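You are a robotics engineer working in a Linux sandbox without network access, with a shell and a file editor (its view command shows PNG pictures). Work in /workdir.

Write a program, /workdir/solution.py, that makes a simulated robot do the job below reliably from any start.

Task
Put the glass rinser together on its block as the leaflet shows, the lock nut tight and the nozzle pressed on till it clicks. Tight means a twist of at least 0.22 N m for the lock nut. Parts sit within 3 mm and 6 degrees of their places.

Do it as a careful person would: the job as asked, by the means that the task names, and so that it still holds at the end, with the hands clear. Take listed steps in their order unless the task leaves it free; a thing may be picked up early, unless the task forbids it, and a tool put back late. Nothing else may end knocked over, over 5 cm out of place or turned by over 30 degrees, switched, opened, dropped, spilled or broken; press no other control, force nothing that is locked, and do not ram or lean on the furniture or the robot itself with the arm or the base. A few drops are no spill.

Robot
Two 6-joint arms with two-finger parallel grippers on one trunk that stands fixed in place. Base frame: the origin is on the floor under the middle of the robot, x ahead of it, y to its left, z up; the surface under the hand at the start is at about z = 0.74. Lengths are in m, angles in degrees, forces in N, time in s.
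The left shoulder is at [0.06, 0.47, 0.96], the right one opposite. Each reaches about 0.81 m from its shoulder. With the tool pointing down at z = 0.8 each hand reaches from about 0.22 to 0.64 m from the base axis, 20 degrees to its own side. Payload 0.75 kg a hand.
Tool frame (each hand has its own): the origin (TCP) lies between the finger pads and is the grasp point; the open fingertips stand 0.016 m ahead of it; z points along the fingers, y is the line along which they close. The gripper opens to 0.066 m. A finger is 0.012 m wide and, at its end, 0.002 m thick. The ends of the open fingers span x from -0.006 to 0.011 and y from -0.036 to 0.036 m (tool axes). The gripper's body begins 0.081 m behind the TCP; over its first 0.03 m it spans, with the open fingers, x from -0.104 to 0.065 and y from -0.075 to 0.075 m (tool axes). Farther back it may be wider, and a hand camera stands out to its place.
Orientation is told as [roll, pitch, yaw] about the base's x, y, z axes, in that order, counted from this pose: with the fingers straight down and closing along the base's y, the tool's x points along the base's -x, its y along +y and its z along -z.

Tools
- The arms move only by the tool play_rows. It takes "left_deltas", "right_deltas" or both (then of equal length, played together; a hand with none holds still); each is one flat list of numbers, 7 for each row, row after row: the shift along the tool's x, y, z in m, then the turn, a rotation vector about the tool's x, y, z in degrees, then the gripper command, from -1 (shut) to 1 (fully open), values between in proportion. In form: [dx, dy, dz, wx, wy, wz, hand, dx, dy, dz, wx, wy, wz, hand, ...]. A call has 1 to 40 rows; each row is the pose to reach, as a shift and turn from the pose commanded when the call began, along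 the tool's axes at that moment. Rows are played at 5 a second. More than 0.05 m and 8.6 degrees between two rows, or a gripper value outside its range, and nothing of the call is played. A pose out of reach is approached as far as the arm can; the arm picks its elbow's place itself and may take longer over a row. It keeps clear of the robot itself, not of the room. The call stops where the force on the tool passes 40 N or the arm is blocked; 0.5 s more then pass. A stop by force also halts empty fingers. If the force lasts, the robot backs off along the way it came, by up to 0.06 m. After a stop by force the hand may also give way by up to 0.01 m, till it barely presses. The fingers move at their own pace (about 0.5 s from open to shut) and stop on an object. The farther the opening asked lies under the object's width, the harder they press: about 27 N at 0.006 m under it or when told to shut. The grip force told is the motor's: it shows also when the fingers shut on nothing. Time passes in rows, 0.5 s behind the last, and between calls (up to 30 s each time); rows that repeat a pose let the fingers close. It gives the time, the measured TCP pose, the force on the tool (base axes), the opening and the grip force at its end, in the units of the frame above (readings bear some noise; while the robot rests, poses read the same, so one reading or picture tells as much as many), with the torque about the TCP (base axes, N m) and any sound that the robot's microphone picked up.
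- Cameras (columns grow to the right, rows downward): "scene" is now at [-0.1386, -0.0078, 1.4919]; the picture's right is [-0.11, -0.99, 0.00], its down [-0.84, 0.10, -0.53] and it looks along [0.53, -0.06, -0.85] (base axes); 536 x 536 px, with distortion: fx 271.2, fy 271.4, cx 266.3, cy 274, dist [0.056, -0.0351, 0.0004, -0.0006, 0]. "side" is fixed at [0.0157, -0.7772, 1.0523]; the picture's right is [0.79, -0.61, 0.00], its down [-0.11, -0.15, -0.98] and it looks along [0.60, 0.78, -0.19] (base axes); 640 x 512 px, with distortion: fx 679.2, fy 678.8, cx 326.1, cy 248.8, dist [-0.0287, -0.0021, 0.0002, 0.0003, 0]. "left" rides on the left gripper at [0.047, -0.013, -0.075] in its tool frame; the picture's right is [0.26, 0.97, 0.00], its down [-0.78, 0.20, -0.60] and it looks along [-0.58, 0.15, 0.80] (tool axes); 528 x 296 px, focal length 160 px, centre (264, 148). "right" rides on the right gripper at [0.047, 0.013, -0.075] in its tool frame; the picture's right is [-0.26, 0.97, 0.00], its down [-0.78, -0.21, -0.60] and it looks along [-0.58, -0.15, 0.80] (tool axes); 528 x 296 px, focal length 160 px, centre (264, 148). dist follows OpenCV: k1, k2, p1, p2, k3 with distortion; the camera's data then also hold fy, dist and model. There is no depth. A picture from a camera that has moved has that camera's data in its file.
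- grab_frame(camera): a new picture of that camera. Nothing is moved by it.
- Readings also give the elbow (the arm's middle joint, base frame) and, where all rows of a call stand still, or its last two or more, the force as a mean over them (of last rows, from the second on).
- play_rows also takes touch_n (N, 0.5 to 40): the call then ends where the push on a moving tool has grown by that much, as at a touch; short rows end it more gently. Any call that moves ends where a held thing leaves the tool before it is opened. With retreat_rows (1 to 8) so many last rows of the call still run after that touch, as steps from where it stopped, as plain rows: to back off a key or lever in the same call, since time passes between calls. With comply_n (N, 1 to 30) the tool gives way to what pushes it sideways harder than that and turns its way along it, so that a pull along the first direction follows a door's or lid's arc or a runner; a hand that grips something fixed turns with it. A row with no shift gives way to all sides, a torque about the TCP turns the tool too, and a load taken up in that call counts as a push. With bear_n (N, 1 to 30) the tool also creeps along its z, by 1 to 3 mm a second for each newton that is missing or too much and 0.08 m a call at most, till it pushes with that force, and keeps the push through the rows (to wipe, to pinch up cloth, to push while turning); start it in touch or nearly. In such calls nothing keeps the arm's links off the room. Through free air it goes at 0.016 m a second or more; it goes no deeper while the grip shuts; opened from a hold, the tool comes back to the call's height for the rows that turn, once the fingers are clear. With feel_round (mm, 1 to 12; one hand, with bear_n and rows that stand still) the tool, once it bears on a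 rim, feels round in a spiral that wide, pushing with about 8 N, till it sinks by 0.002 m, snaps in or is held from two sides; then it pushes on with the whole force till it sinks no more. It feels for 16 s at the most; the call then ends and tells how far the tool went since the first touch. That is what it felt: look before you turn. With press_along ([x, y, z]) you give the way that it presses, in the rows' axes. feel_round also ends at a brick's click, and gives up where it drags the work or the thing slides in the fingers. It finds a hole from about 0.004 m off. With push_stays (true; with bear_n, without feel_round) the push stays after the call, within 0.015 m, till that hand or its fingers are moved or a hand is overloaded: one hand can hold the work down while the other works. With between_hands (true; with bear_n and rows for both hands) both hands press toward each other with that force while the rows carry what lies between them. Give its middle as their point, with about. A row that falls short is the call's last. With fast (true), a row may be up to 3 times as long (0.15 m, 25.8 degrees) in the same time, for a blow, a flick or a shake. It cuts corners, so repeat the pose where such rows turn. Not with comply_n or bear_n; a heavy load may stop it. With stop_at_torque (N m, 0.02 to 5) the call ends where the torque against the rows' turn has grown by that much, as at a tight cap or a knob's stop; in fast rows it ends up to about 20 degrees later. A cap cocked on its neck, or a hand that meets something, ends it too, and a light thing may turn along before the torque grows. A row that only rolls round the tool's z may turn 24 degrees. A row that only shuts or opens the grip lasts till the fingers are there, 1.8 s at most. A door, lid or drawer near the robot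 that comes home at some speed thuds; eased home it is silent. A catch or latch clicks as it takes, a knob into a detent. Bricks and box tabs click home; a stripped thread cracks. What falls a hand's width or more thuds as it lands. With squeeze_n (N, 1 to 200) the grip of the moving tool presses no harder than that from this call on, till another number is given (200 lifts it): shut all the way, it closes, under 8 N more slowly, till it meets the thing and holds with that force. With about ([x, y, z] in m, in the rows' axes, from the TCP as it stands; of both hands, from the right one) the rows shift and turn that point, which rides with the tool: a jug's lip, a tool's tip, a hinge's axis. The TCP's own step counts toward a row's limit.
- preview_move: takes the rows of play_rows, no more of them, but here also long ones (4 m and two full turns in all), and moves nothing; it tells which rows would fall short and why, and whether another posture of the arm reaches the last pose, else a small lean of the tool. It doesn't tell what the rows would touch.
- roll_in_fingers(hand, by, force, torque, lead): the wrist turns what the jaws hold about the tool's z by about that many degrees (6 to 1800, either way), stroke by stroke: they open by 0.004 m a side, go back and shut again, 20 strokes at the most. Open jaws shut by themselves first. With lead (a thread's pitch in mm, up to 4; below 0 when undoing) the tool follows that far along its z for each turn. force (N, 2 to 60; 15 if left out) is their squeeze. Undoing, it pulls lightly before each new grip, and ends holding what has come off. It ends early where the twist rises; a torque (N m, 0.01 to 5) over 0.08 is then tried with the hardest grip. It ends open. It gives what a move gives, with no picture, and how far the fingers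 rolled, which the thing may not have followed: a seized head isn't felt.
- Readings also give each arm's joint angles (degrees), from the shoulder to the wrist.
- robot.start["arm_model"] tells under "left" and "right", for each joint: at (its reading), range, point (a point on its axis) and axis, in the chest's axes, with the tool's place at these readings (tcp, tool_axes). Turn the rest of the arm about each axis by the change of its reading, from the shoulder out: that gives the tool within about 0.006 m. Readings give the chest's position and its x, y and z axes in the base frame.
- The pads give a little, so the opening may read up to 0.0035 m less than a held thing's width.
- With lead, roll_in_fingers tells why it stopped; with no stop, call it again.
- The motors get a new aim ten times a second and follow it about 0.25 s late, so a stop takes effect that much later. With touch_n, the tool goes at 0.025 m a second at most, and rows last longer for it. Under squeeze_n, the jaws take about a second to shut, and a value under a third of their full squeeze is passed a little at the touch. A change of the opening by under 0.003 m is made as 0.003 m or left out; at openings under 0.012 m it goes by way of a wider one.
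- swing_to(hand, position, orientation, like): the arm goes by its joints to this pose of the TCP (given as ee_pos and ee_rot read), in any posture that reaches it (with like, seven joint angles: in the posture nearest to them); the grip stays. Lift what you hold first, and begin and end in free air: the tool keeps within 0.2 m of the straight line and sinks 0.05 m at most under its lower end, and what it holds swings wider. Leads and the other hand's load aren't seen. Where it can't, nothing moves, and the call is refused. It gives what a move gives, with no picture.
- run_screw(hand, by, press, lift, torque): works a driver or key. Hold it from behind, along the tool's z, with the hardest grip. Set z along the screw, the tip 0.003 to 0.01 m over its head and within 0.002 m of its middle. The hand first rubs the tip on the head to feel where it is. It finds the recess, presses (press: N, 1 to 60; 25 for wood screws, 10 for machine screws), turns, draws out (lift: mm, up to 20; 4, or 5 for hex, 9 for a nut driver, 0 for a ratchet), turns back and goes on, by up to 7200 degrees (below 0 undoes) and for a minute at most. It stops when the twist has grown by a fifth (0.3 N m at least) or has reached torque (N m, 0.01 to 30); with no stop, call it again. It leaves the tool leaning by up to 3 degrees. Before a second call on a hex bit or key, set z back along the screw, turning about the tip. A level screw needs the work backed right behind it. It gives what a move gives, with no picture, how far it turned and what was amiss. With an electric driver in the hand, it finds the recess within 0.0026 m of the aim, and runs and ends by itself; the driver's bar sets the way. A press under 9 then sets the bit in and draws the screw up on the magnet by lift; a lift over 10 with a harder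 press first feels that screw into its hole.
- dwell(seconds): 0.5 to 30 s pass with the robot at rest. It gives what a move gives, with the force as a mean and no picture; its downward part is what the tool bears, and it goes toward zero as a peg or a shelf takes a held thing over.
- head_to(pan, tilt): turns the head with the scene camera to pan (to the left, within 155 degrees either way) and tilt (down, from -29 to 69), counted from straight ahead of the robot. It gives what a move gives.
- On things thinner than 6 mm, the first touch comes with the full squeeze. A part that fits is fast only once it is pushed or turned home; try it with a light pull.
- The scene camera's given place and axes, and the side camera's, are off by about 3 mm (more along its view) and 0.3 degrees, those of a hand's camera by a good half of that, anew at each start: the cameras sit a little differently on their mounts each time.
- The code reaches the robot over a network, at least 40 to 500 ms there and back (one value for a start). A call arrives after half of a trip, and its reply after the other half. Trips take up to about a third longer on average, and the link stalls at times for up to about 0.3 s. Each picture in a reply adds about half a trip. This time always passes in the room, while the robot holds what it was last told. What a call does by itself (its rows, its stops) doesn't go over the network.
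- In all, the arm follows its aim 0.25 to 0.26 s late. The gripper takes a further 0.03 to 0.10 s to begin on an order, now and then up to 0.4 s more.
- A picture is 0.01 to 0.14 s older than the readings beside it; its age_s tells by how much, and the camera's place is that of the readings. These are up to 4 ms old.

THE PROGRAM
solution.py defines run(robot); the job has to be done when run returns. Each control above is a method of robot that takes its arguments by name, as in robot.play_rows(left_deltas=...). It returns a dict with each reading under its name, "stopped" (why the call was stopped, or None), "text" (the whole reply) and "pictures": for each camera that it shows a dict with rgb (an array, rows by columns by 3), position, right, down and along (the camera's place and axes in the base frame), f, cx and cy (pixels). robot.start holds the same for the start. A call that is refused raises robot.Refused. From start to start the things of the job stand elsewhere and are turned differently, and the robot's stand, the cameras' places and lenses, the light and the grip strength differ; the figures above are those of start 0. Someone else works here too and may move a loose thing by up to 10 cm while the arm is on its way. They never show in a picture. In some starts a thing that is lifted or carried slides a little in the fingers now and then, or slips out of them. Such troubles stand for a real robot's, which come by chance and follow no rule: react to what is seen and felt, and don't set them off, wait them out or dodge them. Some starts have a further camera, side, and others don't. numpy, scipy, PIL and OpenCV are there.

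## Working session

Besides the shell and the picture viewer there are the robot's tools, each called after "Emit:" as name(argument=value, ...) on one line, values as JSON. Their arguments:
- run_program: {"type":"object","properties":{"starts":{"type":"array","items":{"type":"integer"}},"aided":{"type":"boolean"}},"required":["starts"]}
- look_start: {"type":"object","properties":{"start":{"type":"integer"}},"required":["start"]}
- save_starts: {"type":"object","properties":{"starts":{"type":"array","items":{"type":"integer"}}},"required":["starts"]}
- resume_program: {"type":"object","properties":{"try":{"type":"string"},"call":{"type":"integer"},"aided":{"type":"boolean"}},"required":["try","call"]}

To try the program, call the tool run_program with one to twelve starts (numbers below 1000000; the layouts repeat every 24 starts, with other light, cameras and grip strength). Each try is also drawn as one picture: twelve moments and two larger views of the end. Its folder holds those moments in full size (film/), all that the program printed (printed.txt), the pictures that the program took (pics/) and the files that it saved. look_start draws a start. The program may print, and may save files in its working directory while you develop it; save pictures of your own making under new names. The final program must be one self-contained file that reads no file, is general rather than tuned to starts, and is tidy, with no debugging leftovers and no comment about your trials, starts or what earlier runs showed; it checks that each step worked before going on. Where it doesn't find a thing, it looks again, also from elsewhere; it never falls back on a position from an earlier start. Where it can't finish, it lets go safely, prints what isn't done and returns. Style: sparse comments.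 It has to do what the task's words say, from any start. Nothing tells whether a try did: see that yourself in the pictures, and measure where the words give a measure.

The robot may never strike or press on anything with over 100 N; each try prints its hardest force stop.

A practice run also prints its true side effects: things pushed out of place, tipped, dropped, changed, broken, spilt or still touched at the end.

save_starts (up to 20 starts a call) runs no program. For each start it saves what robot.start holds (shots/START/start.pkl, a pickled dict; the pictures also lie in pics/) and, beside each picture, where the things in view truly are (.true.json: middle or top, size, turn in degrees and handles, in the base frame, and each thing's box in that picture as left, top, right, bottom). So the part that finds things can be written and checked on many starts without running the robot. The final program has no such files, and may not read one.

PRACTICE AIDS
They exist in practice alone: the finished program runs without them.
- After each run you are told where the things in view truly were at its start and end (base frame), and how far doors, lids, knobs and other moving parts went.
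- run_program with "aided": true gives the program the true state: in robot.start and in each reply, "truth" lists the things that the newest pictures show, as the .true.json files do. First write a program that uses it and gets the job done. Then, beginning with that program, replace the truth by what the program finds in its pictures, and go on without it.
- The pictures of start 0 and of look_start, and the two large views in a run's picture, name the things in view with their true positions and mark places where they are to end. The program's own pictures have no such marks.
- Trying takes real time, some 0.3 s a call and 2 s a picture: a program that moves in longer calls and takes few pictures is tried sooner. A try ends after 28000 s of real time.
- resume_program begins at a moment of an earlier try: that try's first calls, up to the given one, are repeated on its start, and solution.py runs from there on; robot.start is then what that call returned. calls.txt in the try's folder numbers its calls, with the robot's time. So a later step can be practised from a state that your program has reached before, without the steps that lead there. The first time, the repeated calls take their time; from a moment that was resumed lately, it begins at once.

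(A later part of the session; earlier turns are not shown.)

```bash
cd /workdir; ls; ls src dev runs; wc -l src/*; cat src/kin.py
```

```text
dev
pics
runs
shots
solution.py
src
start0
dev:
a1.py
a2.py
a3.py
a4.py
a5.py
a6.py
a7.py
a8.py
b1.py
b10.py
b11.py
b12.py
b13.py
b14.py
b2.pkl
b2.py
b3.py
b4.pkl
b4.py
b5.py
b6.py
b7.py
b8.py
b9.py
core.py
fit0.py
l.png
m.png
m1.png
m2.png
mask_left.png
mask_right.png
mounts.pkl
t2.py
tp.pkl
truths.py
util.py

runs:
003_start7
004_start0
005_start0
005_start1
005_start2
005_start4
006_start24
006_start25
007_start1
007_start10
007_start14
007_start20
007_start4
007_start5
007_start6
007_start7
008_start1
008_start4
008_start6
009_start4
010_start1
010_start4
011_start1
011_start2
011_start4

src:
arm.py
devlog.py
exp1.py
exp2.py
exp3.py
exp4.py
exp5.py
exp6.py
exp7.py
kin.py
shapes.py
simplearm.py
vis.py
   79 src/arm.py
   16 src/devlog.py
   27 src/exp1.py
   28 src/exp2.py
   28 src/exp3.py
   18 src/exp4.py
   14 src/exp5.py
  113 src/exp6.py
   25 src/exp7.py
  104 src/kin.py
   49 src/shapes.py
   26 src/simplearm.py
  339 src/vis.py
  866 total
import numpy as np
import cv2
from scipy.spatial.transform import Rotation

# ---------------------------------------------------------------- geometry
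UP = np.array([0.0, 0.0, 1.0])
DOWN_POSE = np.diag([-1.0, 1.0, -1.0])
SIDE = {'left': 1.0, 'right': -1.0}
UPPER, CRANK, FORE, HAND = 0.30585, np.radians(11.227), 0.3, 0.1997


def rot(vector):
    return cv2.Rodrigues(np.asarray(vector, float))[0]


def rotvec(R):
    return Rotation.from_matrix(R).as_rotvec()


def rot_y(a):
    c, s = np.cos(a), np.sin(a)
    return np.array([[c, 0, s], [0, 1, 0], [-s, 0, c]])


def rot_z(a):
    c, s = np.cos(a), np.sin(a)
    return np.array([[c, -s, 0], [s, c, 0], [0, 0, 1]])


def frame(R=np.eye(3), p=(0, 0, 0)):
    T = np.eye(4)
    T[:3, :3], T[:3, 3] = R, p
    return T


def inverse(T):
    return frame(T[:3, :3].T, -T[:3, :3].T @ T[:3, 3])


def apply(T, points):
    return np.asarray(points) @ T[:3, :3].T + T[:3, 3]


def shifted(T, by):
    return frame(T[:3, :3], T[:3, 3] + by)


def wrap(angle, period=2 * np.pi):
    return (angle + period / 2) % period - period / 2


def unit(v):
    return v / np.maximum(np.linalg.norm(v, axis=-1, keepdims=True), 1e-12)


def shoulder(hand):
    return np.array([0.06, 0.47 * SIDE[hand], 0.96])


def chain(hand, q):
    """Tool frame, and the points and axes of the six joints."""
    p = shoulder(hand)
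    R1 = rot_z(q[0])
    elbow = p + R1 @ rot_y(q[1] + CRANK)[:, 2] * UPPER
    R3 = R1 @ rot_y(q[1] + q[2])
    wrist = elbow + R3[:, 2] * FORE
    R5 = R3 @ rot_z(q[3]) @ rot_y(q[4])
    tool = frame(R5 @ rot_z(q[5]), wrist + R5[:, 2] * HAND)
    points = np.array([p, p, elbow, wrist, wrist, wrist])
    axes = np.array([UP, R1[:, 1], R1[:, 1], R3[:, 2], R5[:, 1], R5[:, 2]])
    return tool, points, axes


def forward(hand, q):
    return chain(hand, q)[0]


def stretch(hand, T):
    return np.linalg.norm(T[:3, 3] - HAND * T[:3, 2] - shoulder(hand))


def joints(hand, T):
    w = T[:3, 3] - HAND * T[:3, 2] - shoulder(hand)
    d = min(np.linalg.norm(w), UPPER + FORE - 1e-6)
    q0 = np.arctan2(w[1], w[0])
    bend = np.arccos((d * d - UPPER ** 2 - FORE ** 2) / (2 * UPPER * FORE))
    lean = np.arctan2(np.hypot(w[0], w[1]), w[2]) - np.arctan2(FORE * np.sin(bend), UPPER + FORE * np.cos(bend))
    M = (rot_z(q0) @ rot_y(lean + bend)).T @ T[:3, :3]
    return np.array([q0, lean - CRANK, bend + CRANK, np.arctan2(M[1, 2], M[0, 2]),
                     np.arccos(np.clip(M[2, 2], -1, 1)), np.arctan2(M[2, 1], -M[2, 0])])


def read_pose(reply, hand):
    R = Rotation.from_euler('xyz', reply[hand + '_ee_rot'], degrees=True).as_matrix()
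    return frame(R @ DOWN_POSE, reply[hand + '_ee_pos'])


def tool_pose(p, yaw, lean=0.0):
    """Fingers down, leaning so that they point along yaw; they close across it."""
    return frame(rot_z(yaw) @ rot_y(-lean) @ DOWN_POSE, p)


def bearing(hand, p):
    return np.arctan2(p[1] - shoulder(hand)[1], p[0] - shoulder(hand)[0])
```

```bash
cd /workdir; cat src/vis.py
```

```text
# ---------------------------------------------------------------- pictures
MM = 0.001
DEG = np.pi / 180
TABLE = 0.74
# Convex pieces of a finger: x, y beyond half the opening, z in the tool frame.
FINGER = [np.array(piece) * MM for piece in (
    [(-5.9, 0.2, 16.6), (7.7, 0.2, 16.6), (-5.9, 2.3, 16.6), (7.7, 2.3, 16.6), (17.3, 22.5, -30), (17.3, 4.7, -30),
     (-25, 6.4, -47), (-26, 6.8, -53), (20, 7, -55)],
    [(19, 7, -33), (19, 26, -31), (21, 36, -36), (21, 42, -50), (21, 42, -70), (21, 7, -70), (-26, 7, -53),
     (-26, 42, -50), (-45, 7, -75), (-45, 42, -75)])]
FINGER_EDGES = np.array([[(9.12, 5.14, 10), (17.24, 22.48, -30)], [(-3.84, 0.68, 11), (-24.68, 6.4, -47)],
                         [(-4, 0.19, 16.6), (6, 0.19, 16.6)]]) * MM


def both_fingers(points, width):
    points = points + [0, width / 2, 0]
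    return [points, points * [1, -1, 1]]


def twist(v):
    return frame(rot(v[3:]), v[:3])


def screws(T):
    """Screws (shift at the origin, turn) of the six motions along and about a frame's axes."""
    axes = T[:3, :3].T
    return np.block([[axes, np.zeros((3, 3))], [np.cross(T[:3, 3], axes), axes]])


def sample(image, uv, how=cv2.INTER_LINEAR):
    flat = np.asarray(uv, np.float32).reshape(-1, 2)
    padded = np.vstack([flat, np.zeros((1024 - len(flat) % 1024, 2), np.float32)])
    values = cv2.remap(image, padded.reshape(-1, 1024, 2), None, how)
    return values.reshape((-1,) + image.shape[2:])[:len(flat)].reshape(np.shape(uv)[:-1] + image.shape[2:])


class Unknown:
    """Numbers to be fitted, with the spread that is expected of them."""

    def __init__(self, spread):
        self.spread = np.maximum(np.array(spread, float), 1e-8)
        self.value = np.zeros(len(spread))


class Shape:
    """A turned solid, given in mm as levels of height, inner and outer radius, and further straight edges."""

    def __init__(self, levels=(), lines=(), sphere=None, faint=()):
        self.levels = np.array(levels, float).reshape(-1, 3) * MM
        self.lines = np.array(lines, float).reshape(-1, 2, 3) * MM
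        self.sphere = None if sphere is None else np.array(sphere) * MM
        self.faint = faint
        if len(levels):
            self.radius, self.height = self.levels[:, 2].max(), self.levels[-1, 0]

    def curves(self, eye):
        """Circles (centre, two radii as vectors) and straight lines that show as edges from this eye."""
        circles, lines = [], list(self.lines)
        for i, (z, *radii) in enumerate(self.levels):
            circles += [np.array([(0, 0, z), (r, 0, 0), (0, r, 0)]) for j, r in enumerate(radii)
                        if r > 0 and (i, j) not in self.faint]
        far, way = np.hypot(*eye[:2]) + 1e-9, np.arctan2(eye[1], eye[0])
        for i, ((z0, _, r0), (z1, _, r1)) in enumerate(zip(self.levels, self.levels[1:])):
            if z1 - z0 > 5 * MM and not {(i, 1), (i + 1, 1)} <= set(self.faint):
                cosine = (r0 + (r1 - r0) * (eye[2] - z0) / (z1 - z0)) / far
                for sign in (-1, 1):
                    out = rot_z(way + sign * np.arccos(np.clip(cosine, -1, 1)))[:, 0]
                    lines.append(np.array([r0 * out + z0 * UP, r1 * out + z1 * UP]))
        if self.sphere is not None:
            centre, r = self.sphere[0] * UP, self.sphere[1]
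            sight, sine = unit(eye - centre), r / np.linalg.norm(eye - centre)
            across = unit(np.cross(sight, [1e-4, 0, 1])) * r * np.sqrt(max(1 - sine ** 2, 0.01))
            circles.append(np.array([centre + sight * r * sine, across, np.cross(sight, across)]))
        return circles, lines

    def edges(self, eye, pitch):
        circles, lines = self.curves(eye)
        points, tangents = [], []
        for centre, a, b in circles:
            t = np.linspace(0, 2 * np.pi, int(np.clip(6.28 * np.linalg.norm(a) / pitch, 12, 100)), False)[:, None]
            points.append(centre + np.cos(t) * a + np.sin(t) * b)
            tangents.append(unit(np.cos(t) * b - np.sin(t) * a))
        for a, b in lines:
            count = int(np.clip(np.linalg.norm(np.cross(b - a, unit(eye - a))) / pitch, 1, 30))
            points.append(a + (np.arange(count)[:, None] + 0.5) / count * (b - a))
            tangents.append(np.tile(unit(b - a), (count, 1)))
        return np.vstack(points), np.vstack(tangents), np.repeat(np.arange(len(points)), [len(p) for p in points])

    def hides(self, points, eye, grow):
        """Which points have the solid, grown by that much, between them and the eye."""
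        hidden, ray = np.zeros(len(points), bool), eye - points
        rise = np.where(abs(ray[:, 2]) < 1e-9, 1e-9, ray[:, 2])
        nearest = -(points[:, :2] * ray[:, :2]).sum(1) / ((ray[:, :2] ** 2).sum(1) + 1e-12)
        for low, high in zip(self.levels, self.levels[1:]):
            if high[0] > low[0]:
                ends = np.array([[low[0] - grow], [high[0] + grow]])
                t0, t1 = np.clip(np.sort((ends - points[:, 2]) / rise, 0), 0, 1)
                at = points + np.array([t0, np.clip(nearest, t0, t1), t1])[..., None] * ray
                r, share = np.hypot(at[..., 0], at[..., 1]), np.clip((at[..., 2] - low[0]) / (high[0] - low[0]), 0, 1)
                inner, outer = (low[k] + share * (high[k] - low[k]) for k in (1, 2))
                hidden |= (t1 > t0) & (r < outer + grow).any(0) & (r > inner - grow).any(0)
        return hidden


class Thing:
    """A shape with a pose, counted from the base or from the tool of the hand that holds it."""

    def __init__(self, name, shape, pose=None, hand=None):
        self.name, self.shape, self.hand = name, shape, hand
        self.put(np.eye(4) if pose is None else pose)

    def put(self, pose, spread=np.zeros(6), about=None):
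        """Expect it at this pose, give or take the spread along and about the axes of a frame."""
        self.about = frame(p=pose[:3, 3]) if about is None else about
        self.rest, self.motion = inverse(self.about) @ pose, Unknown(spread)

    @property
    def pose(self):
        return self.about @ twist(self.motion.value) @ self.rest

    def carrier(self, view):
        return view.tool(self.hand) if self.hand else np.eye(4)

    def placed(self, view):
        return self.carrier(view) @ self.pose

    def freedoms(self, view):
        return [(self.motion, screws(self.carrier(view) @ self.about))]


class Linkage:
    """How an arm and its camera truly lie, against what the motors read."""

    def __init__(self, hand, mount):
        self.hand, self.told_mount, self.foot = hand, mount, frame(p=shoulder(hand))
        self.offsets = Unknown(np.array([1.5, 0.3, 0.4, 3.5, 2, 3.5]) * DEG)
        self.foot_error = Unknown([5 * MM, 5 * MM, 2 * MM, 0.3 * DEG, 0.3 * DEG, 0])
        self.mount_error = Unknown([1.2 * MM, 1.2 * MM, 2 * MM, 0.12 * DEG, 0.12 * DEG, 0.12 * DEG])

    @property
    def mount(self):
        return self.told_mount @ twist(self.mount_error.value)

    @property
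    def base(self):
        return self.foot @ twist(self.foot_error.value) @ inverse(self.foot)

    def tool(self, q):
        return self.base @ forward(self.hand, q + self.offsets.value)

    def readings(self, tool):
        return joints(self.hand, inverse(self.base) @ tool) - self.offsets.value

    def freedoms(self, q):
        _, points, axes = chain(self.hand, q + self.offsets.value)
        return [(self.foot_error, screws(self.foot)),
                (self.offsets, np.hstack([np.cross(apply(self.base, points), axes), axes]))]


class View:
    """A picture with the state of both arms: for each hand its linkage, joint readings and opening."""

    def __init__(self, camera, picture, arms, slack=(0.2 * MM, 0.08 * DEG)):
        self.name, self.arms = camera, arms
        self.focal = np.array([picture['f'], picture.get('fy', picture['f'])])
        self.centre = np.array([picture['cx'], picture['cy']]) - 0.5
        self.lens = np.array(picture.get('dist', np.zeros(5)), float)
        axes = Rotation.from_matrix(np.array([picture[k] for k in ('right', 'down', 'along')]).T).as_matrix()
        self.told = frame(axes, picture['position'])
        self.slack = Unknown(np.repeat(slack, 3))
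        self.rgb = np.asarray(picture['rgb'], np.float32)
        smooth = cv2.GaussianBlur(self.rgb, (0, 0), 0.6)
        self.slopes = [cv2.Scharr(smooth, -1, *d) / 32 for d in ((1, 0), (0, 1))]
        self.grain = max(0.35, float(np.median(np.linalg.norm(self.slopes[0][::2, ::2], axis=2))))
        self.clear = self.uncovered()

    def tool(self, hand):
        linkage, q, _ = self.arms[hand]
        return linkage.tool(q) @ twist(self.slack.value * (hand == self.name))

    @property
    def camera(self):
        if self.name in self.arms:
            return self.tool(self.name) @ self.arms[self.name][0].mount
        return self.told @ twist(self.slack.value)

    def freedoms(self, thing):
        """The unknowns that move the thing against the camera, with their screws."""
        if self.name in self.arms:
            linkage, q, _ = self.arms[self.name]
            mine = [(linkage.mount_error, screws(self.camera))]
            if thing.hand != self.name:
                mine += linkage.freedoms(q) + [(self.slack, screws(self.tool(self.name)))]
        else:
            mine = [(self.slack, screws(self.camera))]
        return thing.freedoms(self) + [(unknown, -motion) for unknown, motion in mine]

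    def pixels(self, seen):
        """Picture points of points in the camera's frame."""
        uv = np.clip(seen[..., :2] / np.maximum(seen[..., 2:], 1e-3), -30, 30)
        if self.lens.any():
            k1, k2, p1, p2, _ = self.lens
            r2 = np.minimum((uv ** 2).sum(-1, keepdims=True), 2.5)
            uv = uv * (1 + k1 * r2 + k2 * r2 ** 2 + 2 * p1 * uv[..., 1:] + 2 * p2 * uv[..., :1]) + r2 * [p2, p1]
        return uv * self.focal + self.centre

    def project(self, points):
        return self.pixels(apply(inverse(self.camera), points))

    def on_plane(self, uv, z):
        uv = (np.asarray(uv, float) - self.centre) / self.focal
        if self.lens.any():
            uv = cv2.undistortPoints(uv.reshape(-1, 1, 2), np.eye(3), self.lens).reshape(uv.shape)
        C = self.camera
        rays = uv @ C[:3, :2].T + C[:3, 2]
        return C[:3, 3] + rays * (z - C[2, 3]) / np.minimum(rays[..., 2:], -1e-3)

    def hull(self, mask, points, value):
        corners = cv2.convexHull((self.project(points) * 8).round().astype(np.int32))
        cv2.fillConvexPoly(mask, corners, value, shift=3)

    def uncovered(self):
        mask = np.zeros(self.rgb.shape[:2], np.uint8)
        mask[1:-1, 1:-1] = 1
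        for hand, (_, _, width) in self.arms.items():
            for piece in FINGER:
                for points in both_fingers(piece, width):
                    points = apply(self.tool(hand), points)
                    if hand == self.name or apply(inverse(self.camera), points)[:, 2].min() > 0.01:
                        self.hull(mask, points, 0)
        return cv2.erode(mask, np.ones((5, 5), np.uint8))


class Sighting:
    """The edges of a thing that a view should show, and where the picture has them."""

    def __init__(self, view, thing, others=(), pitch=2.5):
        self.view, self.thing = view, thing
        C, P = view.camera, thing.placed(view)
        eye = apply(inverse(P), C[:3, 3])
        points, tangents, curve = thing.shape.edges(eye, pitch * np.linalg.norm(eye) / view.focal[0])
        world = apply(P, points)
        uv = view.project(world)
        facing = ~thing.shape.hides(points, eye, -0.15 * MM)
        if thing.name == 'fingers':
            shown = ((uv > 3) & (uv < np.array(view.clear.shape[::-1]) - 4)).all(1)
        else:
            shown = facing & (sample(view.clear, uv, cv2.INTER_NEAREST) > 0)
        for other in others:
            if other is not thing and len(other.shape.levels) and shown.any():
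                back = inverse(other.placed(view))
                shown &= ~other.shape.hides(apply(back, world), apply(back, C[:3, 3]), -0.1 * MM)
        self.share = shown.sum() / max(facing.sum(), 1)
        self.points, self.curve, self.uv = points[shown], curve[shown], uv[shown]
        along = unit(view.project(apply(P, self.points + 1e-4 * tangents[shown])) - self.uv)
        self.normal = along[:, ::-1] * [1, -1]

    def slopes(self, uv, how=cv2.INTER_LINEAR):
        """The colour's change across the edges at these points (edge, try, 2), in units of the grain."""
        return sum(sample(self.view.slopes[k], uv, how) * self.normal[:, None, k:k + 1] for k in (0, 1)) / self.view.grain

    def match(self, reach):
        steps = np.arange(-np.ceil(reach) - 0.5, np.ceil(reach) + 0.6, 0.5)
        uv = self.uv[:, None] + steps[:, None] * self.normal[:, None]
        strength = np.linalg.norm(self.slopes(uv, cv2.INTER_CUBIC), axis=2)
        before, at, after = strength[:, :-2], strength[:, 1:-1], strength[:, 2:]
        merit = ((at >= before) & (at > after) & (at > 4)) * np.sqrt(at) * np.exp(-(steps[1:-1] / reach) ** 2)
        best = np.arange(len(at)), merit.argmax(1)
        before, at, after = before[best], at[best], after[best]
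        self.miss = steps[1:-1][best[1]] + 0.25 * (before - after) / np.minimum(before - 2 * at + after, -1e-6)
        self.weight = (merit[best] > 0) * at ** 2 / (at ** 2 + 12 ** 2)
        self.miss[self.weight == 0] = 0
        self.found = self.uv + self.miss[:, None] * self.normal

    def linear(self):
        """How far each edge lies beyond where it was found, and how a screw changes that."""
        C, world = self.view.camera, apply(self.thing.placed(self.view), self.points)
        seen = apply(inverse(C), world)
        across = self.normal * self.view.focal / seen[:, 2:]
        slope = np.c_[across, -(across * seen[:, :2]).sum(1) / seen[:, 2]] @ C[:3, :3].T
        return ((self.view.pixels(seen) - self.found) * self.normal).sum(1), np.c_[slope, np.cross(world, slope)]

    def agreement(self):
        """The share of the expected edges that the picture bears out."""
        self.match(1.5)
        return float(np.mean((self.weight > 0) & (abs(self.miss) < 0.8))) if len(self.uv) > 5 else 0.0


def adjust(pairs, unknowns, reaches, others=()):
    """Fit the unknowns so that the things' edges fall on those of the views. Gives their covariance."""
    ends = np.cumsum([len(u.value) for u in unknowns])
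    slots = {u: np.arange(end - len(u.value), end) for u, end in zip(unknowns, ends)}
    spread = np.concatenate([u.spread for u in unknowns])
    for reach in reaches:
        sightings = [Sighting(view, thing, others) for view, thing in pairs]
        sightings = [s for s in sightings if len(s.uv) > 3]
        for s in sightings:
            s.match(reach)
        for _ in range(3):
            normal, pull = np.eye(len(spread)), np.concatenate([u.value for u in unknowns]) / spread
            for s in sightings:
                moving = [(slots[u], motion) for u, motion in s.view.freedoms(s.thing) if u in slots]
                if moving:
                    at = np.concatenate([slot for slot, _ in moving])
                    miss, slope = s.linear()
                    J = slope @ np.vstack([motion for _, motion in moving]).T * spread[at]
                    weight = s.weight / (1 + (miss / (0.4 * reach)) ** 2) ** 2 / (0.3 * reach) ** 2
                    normal[np.ix_(at, at)] += J.T @ (J * weight[:, None])
                    pull[at] += J.T @ (weight * miss)
            step = np.linalg.solve(normal, pull) * spread
            for u, at in slots.items():
                u.value = u.value - step[at]
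    return np.linalg.inv(normal) * np.outer(spread, spread)


def fingers_of(view):
    lines = np.concatenate(both_fingers(FINGER_EDGES, view.arms[view.name][2])) / MM
    return Thing('fingers', Shape(lines=lines), hand=view.name)


def sweep(thing, views, moves, others=()):
    """How strong the edges would be if the thing were moved by each of these small steps (in its own freedoms)."""
    total, count = np.zeros(len(moves)), 10
    for view in views:
        s = Sighting(view, thing, others, pitch=3.5)
        if len(s.uv) > 3:
            motion = moves @ thing.freedoms(view)[0][1]
            world = apply(thing.placed(view), s.points)[:, None]
            uv = view.project(world + motion[:, :3] + np.cross(motion[:, 3:], world))
            strength = np.linalg.norm(s.slopes(uv), axis=2) * sample(view.clear, uv, cv2.INTER_NEAREST)
            total, count = total + (strength / (strength + 12)).sum(0), count + len(uv)
    return total / count


def grid(*spans):
    """All combinations of steps; each span is (half width, step), or 0 for none."""
    axes = [np.arange(-round(s[0] / s[1]), round(s[0] / s[1]) + 1) * s[1] if s else [0.0] for s in spans]
    return np.stack(np.meshgrid(*axes, indexing='ij'), -1).reshape(-1, len(spans))
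```

```bash
cd /workdir; cat src/shapes.py src/arm.py src/devlog.py src/exp6.py
```

```text
# ---------------------------------------------------------------- the parts


def polygon(corners, z):
    return [[(*a, z), (*b, z)] for a, b in zip(corners, np.roll(corners, -1, 0))]


def hexagon(flats):
    return [flats / np.sqrt(3) * rot_z((k + 0.5) * np.pi / 3)[:2, 0] for k in range(6)]


def tray_rim(x, y, z, corner=20):
    return ([[(s * x, corner - y, z), (s * x, y - corner, z)] for s in (-1, 1)] +
            [[(corner - x, s * y, z), (x - corner, s * y, z)] for s in (-1, 1)])


def star_pads(near, far, half, z):
    edges = [[(near, half, z), (far, half, z)], [(near, -half, z), (far, -half, z)], [(far, -half, z), (far, half, z)]]
    return np.concatenate([np.array(edges) @ rot_z(k * 0.4 * np.pi).T for k in range(5)])


class Tray(Shape):
    def curves(self, eye):
        """Each side shows its foot from outside and its lip from inside."""
        outside = [(eye - lip[0]) @ unit(lip.mean(0) * [1, 1, 0]) > 0.1 * eye[2] for lip in self.lines[:4]]
        return [], [self.lines[i + 4 * int(out)] for i, out in enumerate(outside)]


def ring(inner, outer, height, **more):
    return Shape([(0, inner, outer), (height, inner, outer)], **more)


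TRAY = Tray(lines=tray_rim(132.6, 122.6, 11.6) + tray_rim(132.7, 122.7, 0.4))
SHAPES = {
    'block': Shape([(2, 0, 59.7), (39, 0, 59.7)], polygon(hexagon(30), 39.7)),
    'body': Shape([(0, 0, 13.8), (26.4, 0, 13.8), (26.4, 0, 20), (29.5, 0, 20), (29.5, 7.8, 12.4), (47.5, 7.8, 12.4),
                   (50, 7.8, 11.35)], polygon(hexagon(28), 0) + [[(*c, 0), (*c, 26.4)] for c in hexagon(28)],
                  faint=[(0, 1), (1, 1), (4, 0), (5, 0), (5, 1)]),
    'ball': Shape([(0, 0, 2), (3, 0, 5), (9, 0, 5), (12, 0, 2)], sphere=(6, 5.8), faint=[(k, 1) for k in range(4)]),
    'spring': ring(4.5, 6, 18),
    'plunger': Shape([(0, 0, 6.9), (36, 0, 6.9), (36, 0, 4.5), (52.7, 0, 4.5), (54, 0, 3.5)]),
    'seal': ring(13, 24.8, 4),
    'dish': Shape([(0, 13, 63.6), (4, 13, 63.6), (4, 60.8, 63.6), (20, 60.8, 63.6)], faint=[(1, 1), (2, 1)]),
    'washer': ring(12.85, 19.8, 3),
    'nut': ring(12.66, 18.65, 12),
    'boot': ring(7.2, 13.4, 16),
    'star': ring(4.8, 11.8, 8, lines=star_pads(16, 47.5, 3, 7), faint=[(0, 0), (0, 1)]),
    'nozzle': Shape([(0, 0, 8.4), (14.5, 0, 8.4)], sphere=(14.5, 8.4), faint=[(1, 1)])}

# ---------------------------------------------------------------- arms
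SAG = np.array([0, 2.3, 2.1, 3, 3, 0]) * DEG
FRICTION = np.array([0.25, 0.2, 0.25, 0.05, 0.1, 0.2]) * DEG
LOAD_FRICTION = np.array([0, 1.0, 0.8, 0, 0, 0]) * DEG
OPEN = 0.066


class Arm:
    """Brings a soft arm to true poses, by aiming ahead of its sag and friction."""

    def __init__(self, robot, hand):
        self.robot, self.hand, self.reply = robot, hand, robot.start
        picture = robot.start['pictures'][hand]
        axes = Rotation.from_matrix(np.array([picture[k] for k in ('right', 'down', 'along')]).T).as_matrix()
        self.linkage = Linkage(hand, inverse(read_pose(robot.start, hand)) @ frame(axes, picture['position']))
        self.aim, self.goal, self.opening = self.q, self.q, OPEN
        self.trim, self.way = np.zeros(6), np.zeros(6)

    @property
    def q(self):
        return joints(self.hand, read_pose(self.reply, self.hand))

    @property
    def pose(self):
        return self.linkage.tool(self.q)

    @property
    def width(self):
        return self.reply[self.hand + '_grip_width']

    def lead(self, q, way):
        """How far the aim has to lie ahead of joints that are to turn this way."""
        tool, points, axes = chain(self.hand, q)
        lever = np.cross(axes, points[3] + 0.1 * tool[:3, 2] - points)[:, 2]
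        return SAG * lever + way * (FRICTION + LOAD_FRICTION * abs(lever)) + self.trim

    def play(self, aims, **options):
        back, rows = inverse(forward(self.hand, self.aim)), []
        for aim in aims:
            step = back @ forward(self.hand, aim)
            rows += [*step[:3, 3], *np.degrees(rotvec(step[:3, :3])), 2 * self.opening / OPEN - 1]
        self.reply = self.robot.play_rows(**{self.hand + '_deltas': [float(v) for v in rows]}, **options)
        self.aim = aims[-1]
        return self.reply

    def follow(self, poses, rest=1, **options):
        last, aims = self.goal, []
        for q in [self.linkage.readings(T) for T in poses]:
            turning = abs(q - last) > 0.02 * DEG
            self.way, last = np.where(turning, np.sign(q - last), self.way), np.where(turning, q, last)
            aims.append(q + self.lead(q, self.way))
        self.goal = q
        self.robot.note.update(goal=q, way=self.way, aim=aims[-1], hand=self.hand)
        aims += aims[-1:] * rest
        for first in range(0, len(aims), 40):
            self.play(aims[first:first + 40], **options)
        return self.reply

    def move(self, goal, speed=0.2, free=True, **options):
        start = self.linkage.tool(self.goal)
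        turn, shift = rotvec(goal[:3, :3] @ start[:3, :3].T), goal[:3, 3] - start[:3, 3]
        count = int(np.ceil(1.5 * max(np.linalg.norm(shift) / (0.2 * speed), np.linalg.norm(turn) / (6.5 * DEG), 1)))
        t = np.arange(1, count + 1) / count
        self.follow([frame(rot(turn * s) @ start[:3, :3], start[:3, 3] + shift * s) for s in 3 * t ** 2 - 2 * t ** 3], **options)
        if free:
            self.trim += np.clip(self.goal - self.q, -1.5 * DEG, 1.5 * DEG) * [0.6, 0.7, 0.6, 0.25, 0.3, 0.3]
        return self.reply

    def swing(self, goal):
        self.goal, self.way = self.linkage.readings(goal), np.zeros(6)
        self.aim = self.goal + self.lead(self.goal, self.way)
        T = forward(self.hand, self.aim)
        angles = Rotation.from_matrix(T[:3, :3] @ DOWN_POSE).as_euler('xyz', degrees=True)
        self.reply = self.robot.swing_to(hand=self.hand, position=T[:3, 3].tolist(), orientation=angles.tolist())

    def grip(self, opening, **options):
        self.opening = opening
        return self.play([self.aim] * 2, **options)

import pickle, time
class Logged:
    def __init__(s, robot):
        s.r = robot; s.start = robot.start; s.Refused = robot.Refused; s.log = [('start', {}, s.strip(robot.start), {})]; s.note = {}; s.t0 = time.time()
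    def strip(s, r):
        d = {k: v for k, v in r.items() if k not in ('pictures',)}
        d['pictures'] = {c: {k: v for k, v in p.items() if k != 'rgb'} for c, p in r.get('pictures', {}).items()}
        return d
    def __getattr__(s, n):
        f = getattr(s.r, n)
        def g(**k):
            r = f(**k); s.note['wall'] = time.time() - s.t0; s.log.append((n, k, s.strip(r), dict(s.note))); return r
        return g
    def save(s):
        pickle.dump(s.log, open('log.pkl', 'wb')); print('wall', round(time.time() - s.t0))

NAMES={'holding block':'block','valve body':'body','valve ball':'ball','valve spring':'spring','plunger':'plunger','rubber seal':'seal','drip dish':'dish','fibre washer':'washer','lock nut':'nut','rubber boot':'boot','press star':'star','spray nozzle':'nozzle'}
TIP=np.array([0.001,0,0.0166]); STATION=np.array([0.335,0.01,TABLE]); SAFE=0.90
# width, height of the fingertips over the part's foot, squeeze
GRIP=dict(body=(25,33,25),ball=(12,2,8),spring=(12,8,6),plunger=(9,40,15),seal=(50,-3,5),washer=(40,-3,8),nut=(38,3,20),boot=(27,5,6),dish=(3,6,27),star=(7,-3,20),nozzle=(17,5,27))
def fmt(T): return '%s tilt %s'%((T[:3,3]*1e3).round(1),np.degrees(T[:2,2]).round(1))
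def run(robot):
    robot = Logged(robot)
    try: Job(robot).go()
    finally: robot.save()
class Job:
    def __init__(s,robot):
        s.robot=robot; s.arms={h:Arm(robot,h) for h in SIDE}; s.T={}; s.truth={}; s.learn(robot.start)
    def learn(s,r):
        for t in r.get('truth',[]):
            n='tray'+'LR'[t['centre'][1]<0] if t['name']=='parts tray' else NAMES.get(t['name'])
            if n: s.truth[n]=t
            if n and n not in s.T:
                s.T[n]=Thing(n,SHAPES.get(n,TRAY)); s.T[n].put(s.tpose(n),[.5*MM,.5*MM,0,0,0,.5*DEG])
    def tpose(s,n):
        t=s.truth[n]; return frame(rot_z(np.radians(t['yaw']+90*(n[:4]=='tray'))),[*t['centre'][:2],t['foot_top_z'][0]])
    def tr(s,n): t=s.truth[n]; return 'truth %s %s tilt %s yaw %s'%(t['centre'],t['foot_top_z'],t['tilt'],t['yaw'])
    def view(s,c,p): return View(c,p,{h:(a.linkage,a.q,a.width) for h,a in s.arms.items()})
    def look(s,c):
        r=s.robot.grab_frame(camera=c); s.learn(r); return s.view(c,r['pictures'][c])
    @property
    def all(s): return list(s.T.values())
    def at(s,h,tip,dyaw=0,lean=0):
        while True:
            T=tool_pose(tip,bearing(h,tip)+dyaw*DEG,lean*DEG)@frame(p=-TIP)
            if stretch(h,T)<0.585 or lean>70: return T
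            lean+=1
    def above(s,a,T,z=SAFE):
        T=shifted(T,[0,0,max(0,z-T[2,3])]); b=bearing(a.hand,T[:3,3])
        while stretch(a.hand,T)>0.592: T=shifted(T,-rot_z(b)[:,0]*.002)
        return T
    def goto(s,a,T):
        if np.linalg.norm((T-a.pose)[:2,3])>.06:
            if a.pose[2,3]<SAFE-.01: a.move(s.above(a,a.pose))
            a.move(s.above(a,T))
        a.move(T,speed=.12)
    def calibrate(s):
        V=[s.view(h,s.robot.start['pictures'][h]) for h in SIDE]; yb=s.T['block'].pose[1,3]
        for h,a in s.arms.items(): a.swing(s.at(h,[.35,.35*SIDE[h],.93])); V.append(s.look(h))
        for h,a in s.arms.items():
            for p,dy,le in (([.45,yb+.2*SIDE[h],.87],30*SIDE[h],10),([.4,yb+.08*SIDE[h],.86],0,0),([.33,.02*SIDE[h],.86],50*SIDE[h],0)):
                a.move(s.at(h,p,dy,le)); V.append(s.look(h))
            a.move(s.at(h,[.35,.3*SIDE[h],.9]))
            vs=[v for v in V if v.name==h]; l=a.linkage
            adjust([(v,fingers_of(v)) for v in vs],[l.mount_error],(14,10,7,5,3,2,1.2))
            for v in vs: v.clear=v.uncovered()
            adjust([(v,s.T[n]) for v in vs for n in ('trayL','trayR','block')],[l.offsets,l.foot_error],(24,24,16,16,12,8,6,4),s.all)
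        big=[s.T[n] for n in ('trayL','trayR','block','seal','washer','nut','dish','body','boot')]
        adjust([(v,t) for v in V for t in big],[u for a in s.arms.values() for u in (a.linkage.offsets,a.linkage.foot_error)]+[t.motion for t in big],(6,4,3,2,1.5,1.2),s.all)
        for h,a in s.arms.items(): print(h,np.degrees(a.linkage.offsets.value).round(2),(a.linkage.foot_error.value*1e3).round(1))
    def locate(s,t,V,span=4*MM,z=.7*MM,tilt=0):
        sp=[3*MM,3*MM,z,tilt,tilt,3*DEG*(t.name in('block','body','star'))]; t.put(t.pose,sp)
        g=grid((span,.5*MM),(span,.5*MM),0,0,0,0); t.motion.value=g[sweep(t,V,g,s.all).argmax()]; t.put(t.pose,sp)
        adjust([(v,t) for v in V],[t.motion],(2,1.5,1.2),s.all)
        print('  located',t.name,fmt(t.pose),[round(Sighting(v,t,s.all).agreement(),2) for v in V],s.tr(t.name))
    def inhand(s,a,t):
        v=s.look(a.hand); sp=[2*MM,.4*MM,1.*MM,(4 if t.name=='dish' else 1)*DEG,3*DEG,2*DEG*(t.name in('body','star','dish'))]; ab=frame(p=TIP-[0,0,.003]); t.put(t.pose,sp,ab); P0=t.pose
        g=grid((3*MM,.5*MM),0,(2*MM,1*MM),(8*DEG,.5*DEG) if t.name=='dish' else 0,0,0); t.motion.value=g[sweep(t,[v],g).argmax()]
        adjust([(v,t)],[t.motion],(3,2,1.5,1.2))
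        print('  in hand',t.name,(t.motion.value*np.r_[[1e3]*3,[57.3]*3]).round(1),round(Sighting(v,t).agreement(),2),fmt(t.placed(v)),s.tr(t.name)); return v
    def drag(s):
        a=s.arms['left']; b=s.T['block']; p=b.pose[:3,3]
        a.opening=.010; T=s.at('left',p+[0,0,.03]); s.goto(a,shifted(T,[0,0,.03])); a.move(T,speed=.05); s.look('left')
        for q in ([STATION[0]+.01,p[1],TABLE],STATION):
            a.move(s.at('left',np.array(q)+[0,0,.03]),speed=.08,free=False); s.look('left'); print('drag',fmt(a.pose@frame(p=TIP)),a.reply['left_contact_force'],s.tr('block'))
        a.move(shifted(a.pose,[0,0,.05])); a.grip(OPEN); V=[s.look('left')]; a.move(a.pose@frame(p=[-.035,0,0])); V.append(s.look('left')); b.put(s.tpose('block')); s.locate(b,V)
    def grasp(s,a,t):
        w,z,f=GRIP[t.name]; p=t.pose[:3,3]+UP*z*MM; b=bearing(a.hand,p); dy=0
        if t.name=='dish': p=p+rot_z(b)[:,1]*-.0622; dy=(b-bearing(a.hand,p))/DEG
        if t.name=='star':
            y=b+wrap(np.arctan2(t.pose[1,0],t.pose[0,0])-b-np.pi,.4*np.pi); p=p-rot_z(y)[:,0]*.03; dy=(y-bearing(a.hand,p))/DEG
        T=s.at(a.hand,p,dy); return shifted(T,UP*max(0,6.5*MM*np.hypot(*T[:2,2])-1*MM)*(0<z<7))
    def pick(s,a,t):
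        w,z,f=GRIP[t.name]; a.opening=OPEN; T=s.grasp(a,t); s.goto(a,T@frame(p=[-.025,0,-.045])); V=[s.look(a.hand)]; t.put(s.tpose(t.name))
        T=s.grasp(a,t); s.goto(a,T@frame(p=[0,0,-.03])); V.append(s.look(a.hand)); s.locate(t,V,2*MM)
        T=s.grasp(a,t); a.grip(min(OPEN,(w+14)*MM)); a.move(T@frame(p=[0,0,-.008]),speed=.05); a.move(T,speed=.03)
        e=inverse(T)@a.pose; a.grip(0,squeeze_n=f); P=inverse(a.pose)@t.pose
        print('  grip lean',round(np.degrees(np.arccos(-T[2,2]))),'err',fmt(e),'w',a.width,a.reply[a.hand+'_finger_force'],'in tool',(P[:3,3]*1e3).round(1))
        if t.name!='dish': P[1,3]=0
        t.hand=a.hand; t.put(P); a.move(s.above(a,T,T[2,3]+.03),speed=.05); s.inhand(a,t); print('  w',a.width,a.reply[a.hand+'_finger_force'],a.reply['stopped'])
    def carry_pose(s,a,t,p,yaw=None):
        H=t.pose; ax=H[:3,2]; y=unit(np.array([0,1.,0])-ax*ax[1]); F=frame(np.array([np.cross(y,ax),y,ax]).T,H[:3,3]); b=bearing(a.hand,p)
        if yaw is not None:
            D=inverse(F)@H; b+=wrap(yaw-np.arctan2(D[1,0],D[0,0])-b,np.pi/3)
        return frame(rot_z(b),p)@inverse(F)
    def place(s,a,t,base,top,depth):
        base=s.T[base]; tgt=lambda:apply(base.pose,UP*top*MM); yaw=lambda:np.arctan2(base.pose[1,0],base.pose[0,0]) if t.name=='body' else None
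        out=rot_z(bearing(a.hand,tgt()))[:,0]; V=[]; side=np.cross(UP,out)*(-.03 if t.name=='dish' else 0)
        for d in ((.03,.012) if t.name!='dish' else (.03,.01)):
            s.goto(a,s.above(a,s.carry_pose(a,t,tgt()+UP*.015+side+out*(d+t.shape.radius*.7),yaw()),0)); V.append(s.inhand(a,t))
        s.locate(base,V,tilt=2*DEG*(base.name!='block'))
        for dz in (8,3):
            a.move(s.carry_pose(a,t,tgt()+UP*dz*MM,yaw()),speed=.05); print('  over',dz,((apply(a.pose,t.pose[:3,3])-tgt())*1e3).round(1))
        s.look(a.hand); s.look('side')
        for dz in [d for d in (-4,) if d>-depth]+[-depth]:
            a.move(s.carry_pose(a,t,tgt()+UP*dz*MM,yaw()),speed=.025,free=False); print('  down',dz,((apply(a.pose,t.pose[:3,3])-tgt())*1e3).round(1),a.reply[a.hand+'_contact_force'],a.reply['stopped'],[l for l in a.reply['text'].split('\n') if 'sound' in l or 'hear' in l])
        s.inhand(a,t)
    def release(s,a,t,seat):
        P=a.pose@t.pose; a.grip(min(OPEN,a.width+.012)); t.hand=None; P[2,3]=seat; t.put(P)
        a.move(shifted(a.pose,UP*.04),speed=.06); a.opening=OPEN; top=s.T['body'].pose[:3,3]+UP*.11
        a.move(s.at(a.hand,top)@frame(p=[-.045,0,0])); s.look(a.hand); s.look('side'); print('  released',s.tr(t.name),'| body',s.tr('body'))
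        t.put(s.tpose(t.name))
    def go(s):
        s.calibrate(); s.drag(); L,R=s.arms.values(); last=L
        for a,n,base,top,depth in ((L,'body','block',40,18),(L,'ball','body',50,0),(L,'spring','body',50,5),(L,'plunger','body',50,14),(L,'seal','body',50,18),(R,'dish','body',50,14),(L,'washer','body',50,8),(L,'nut','body',50,8)):
            print(n,len(s.robot.log)); s.robot.note['tag']=n
            if a is not last: s.goto(last,s.at(last.hand,[.35,.3*SIDE[last.hand],.9])); last=a
            t=s.T[n]; s.pick(a,t); s.place(a,t,base,top,depth); s.release(a,t,.76)
```

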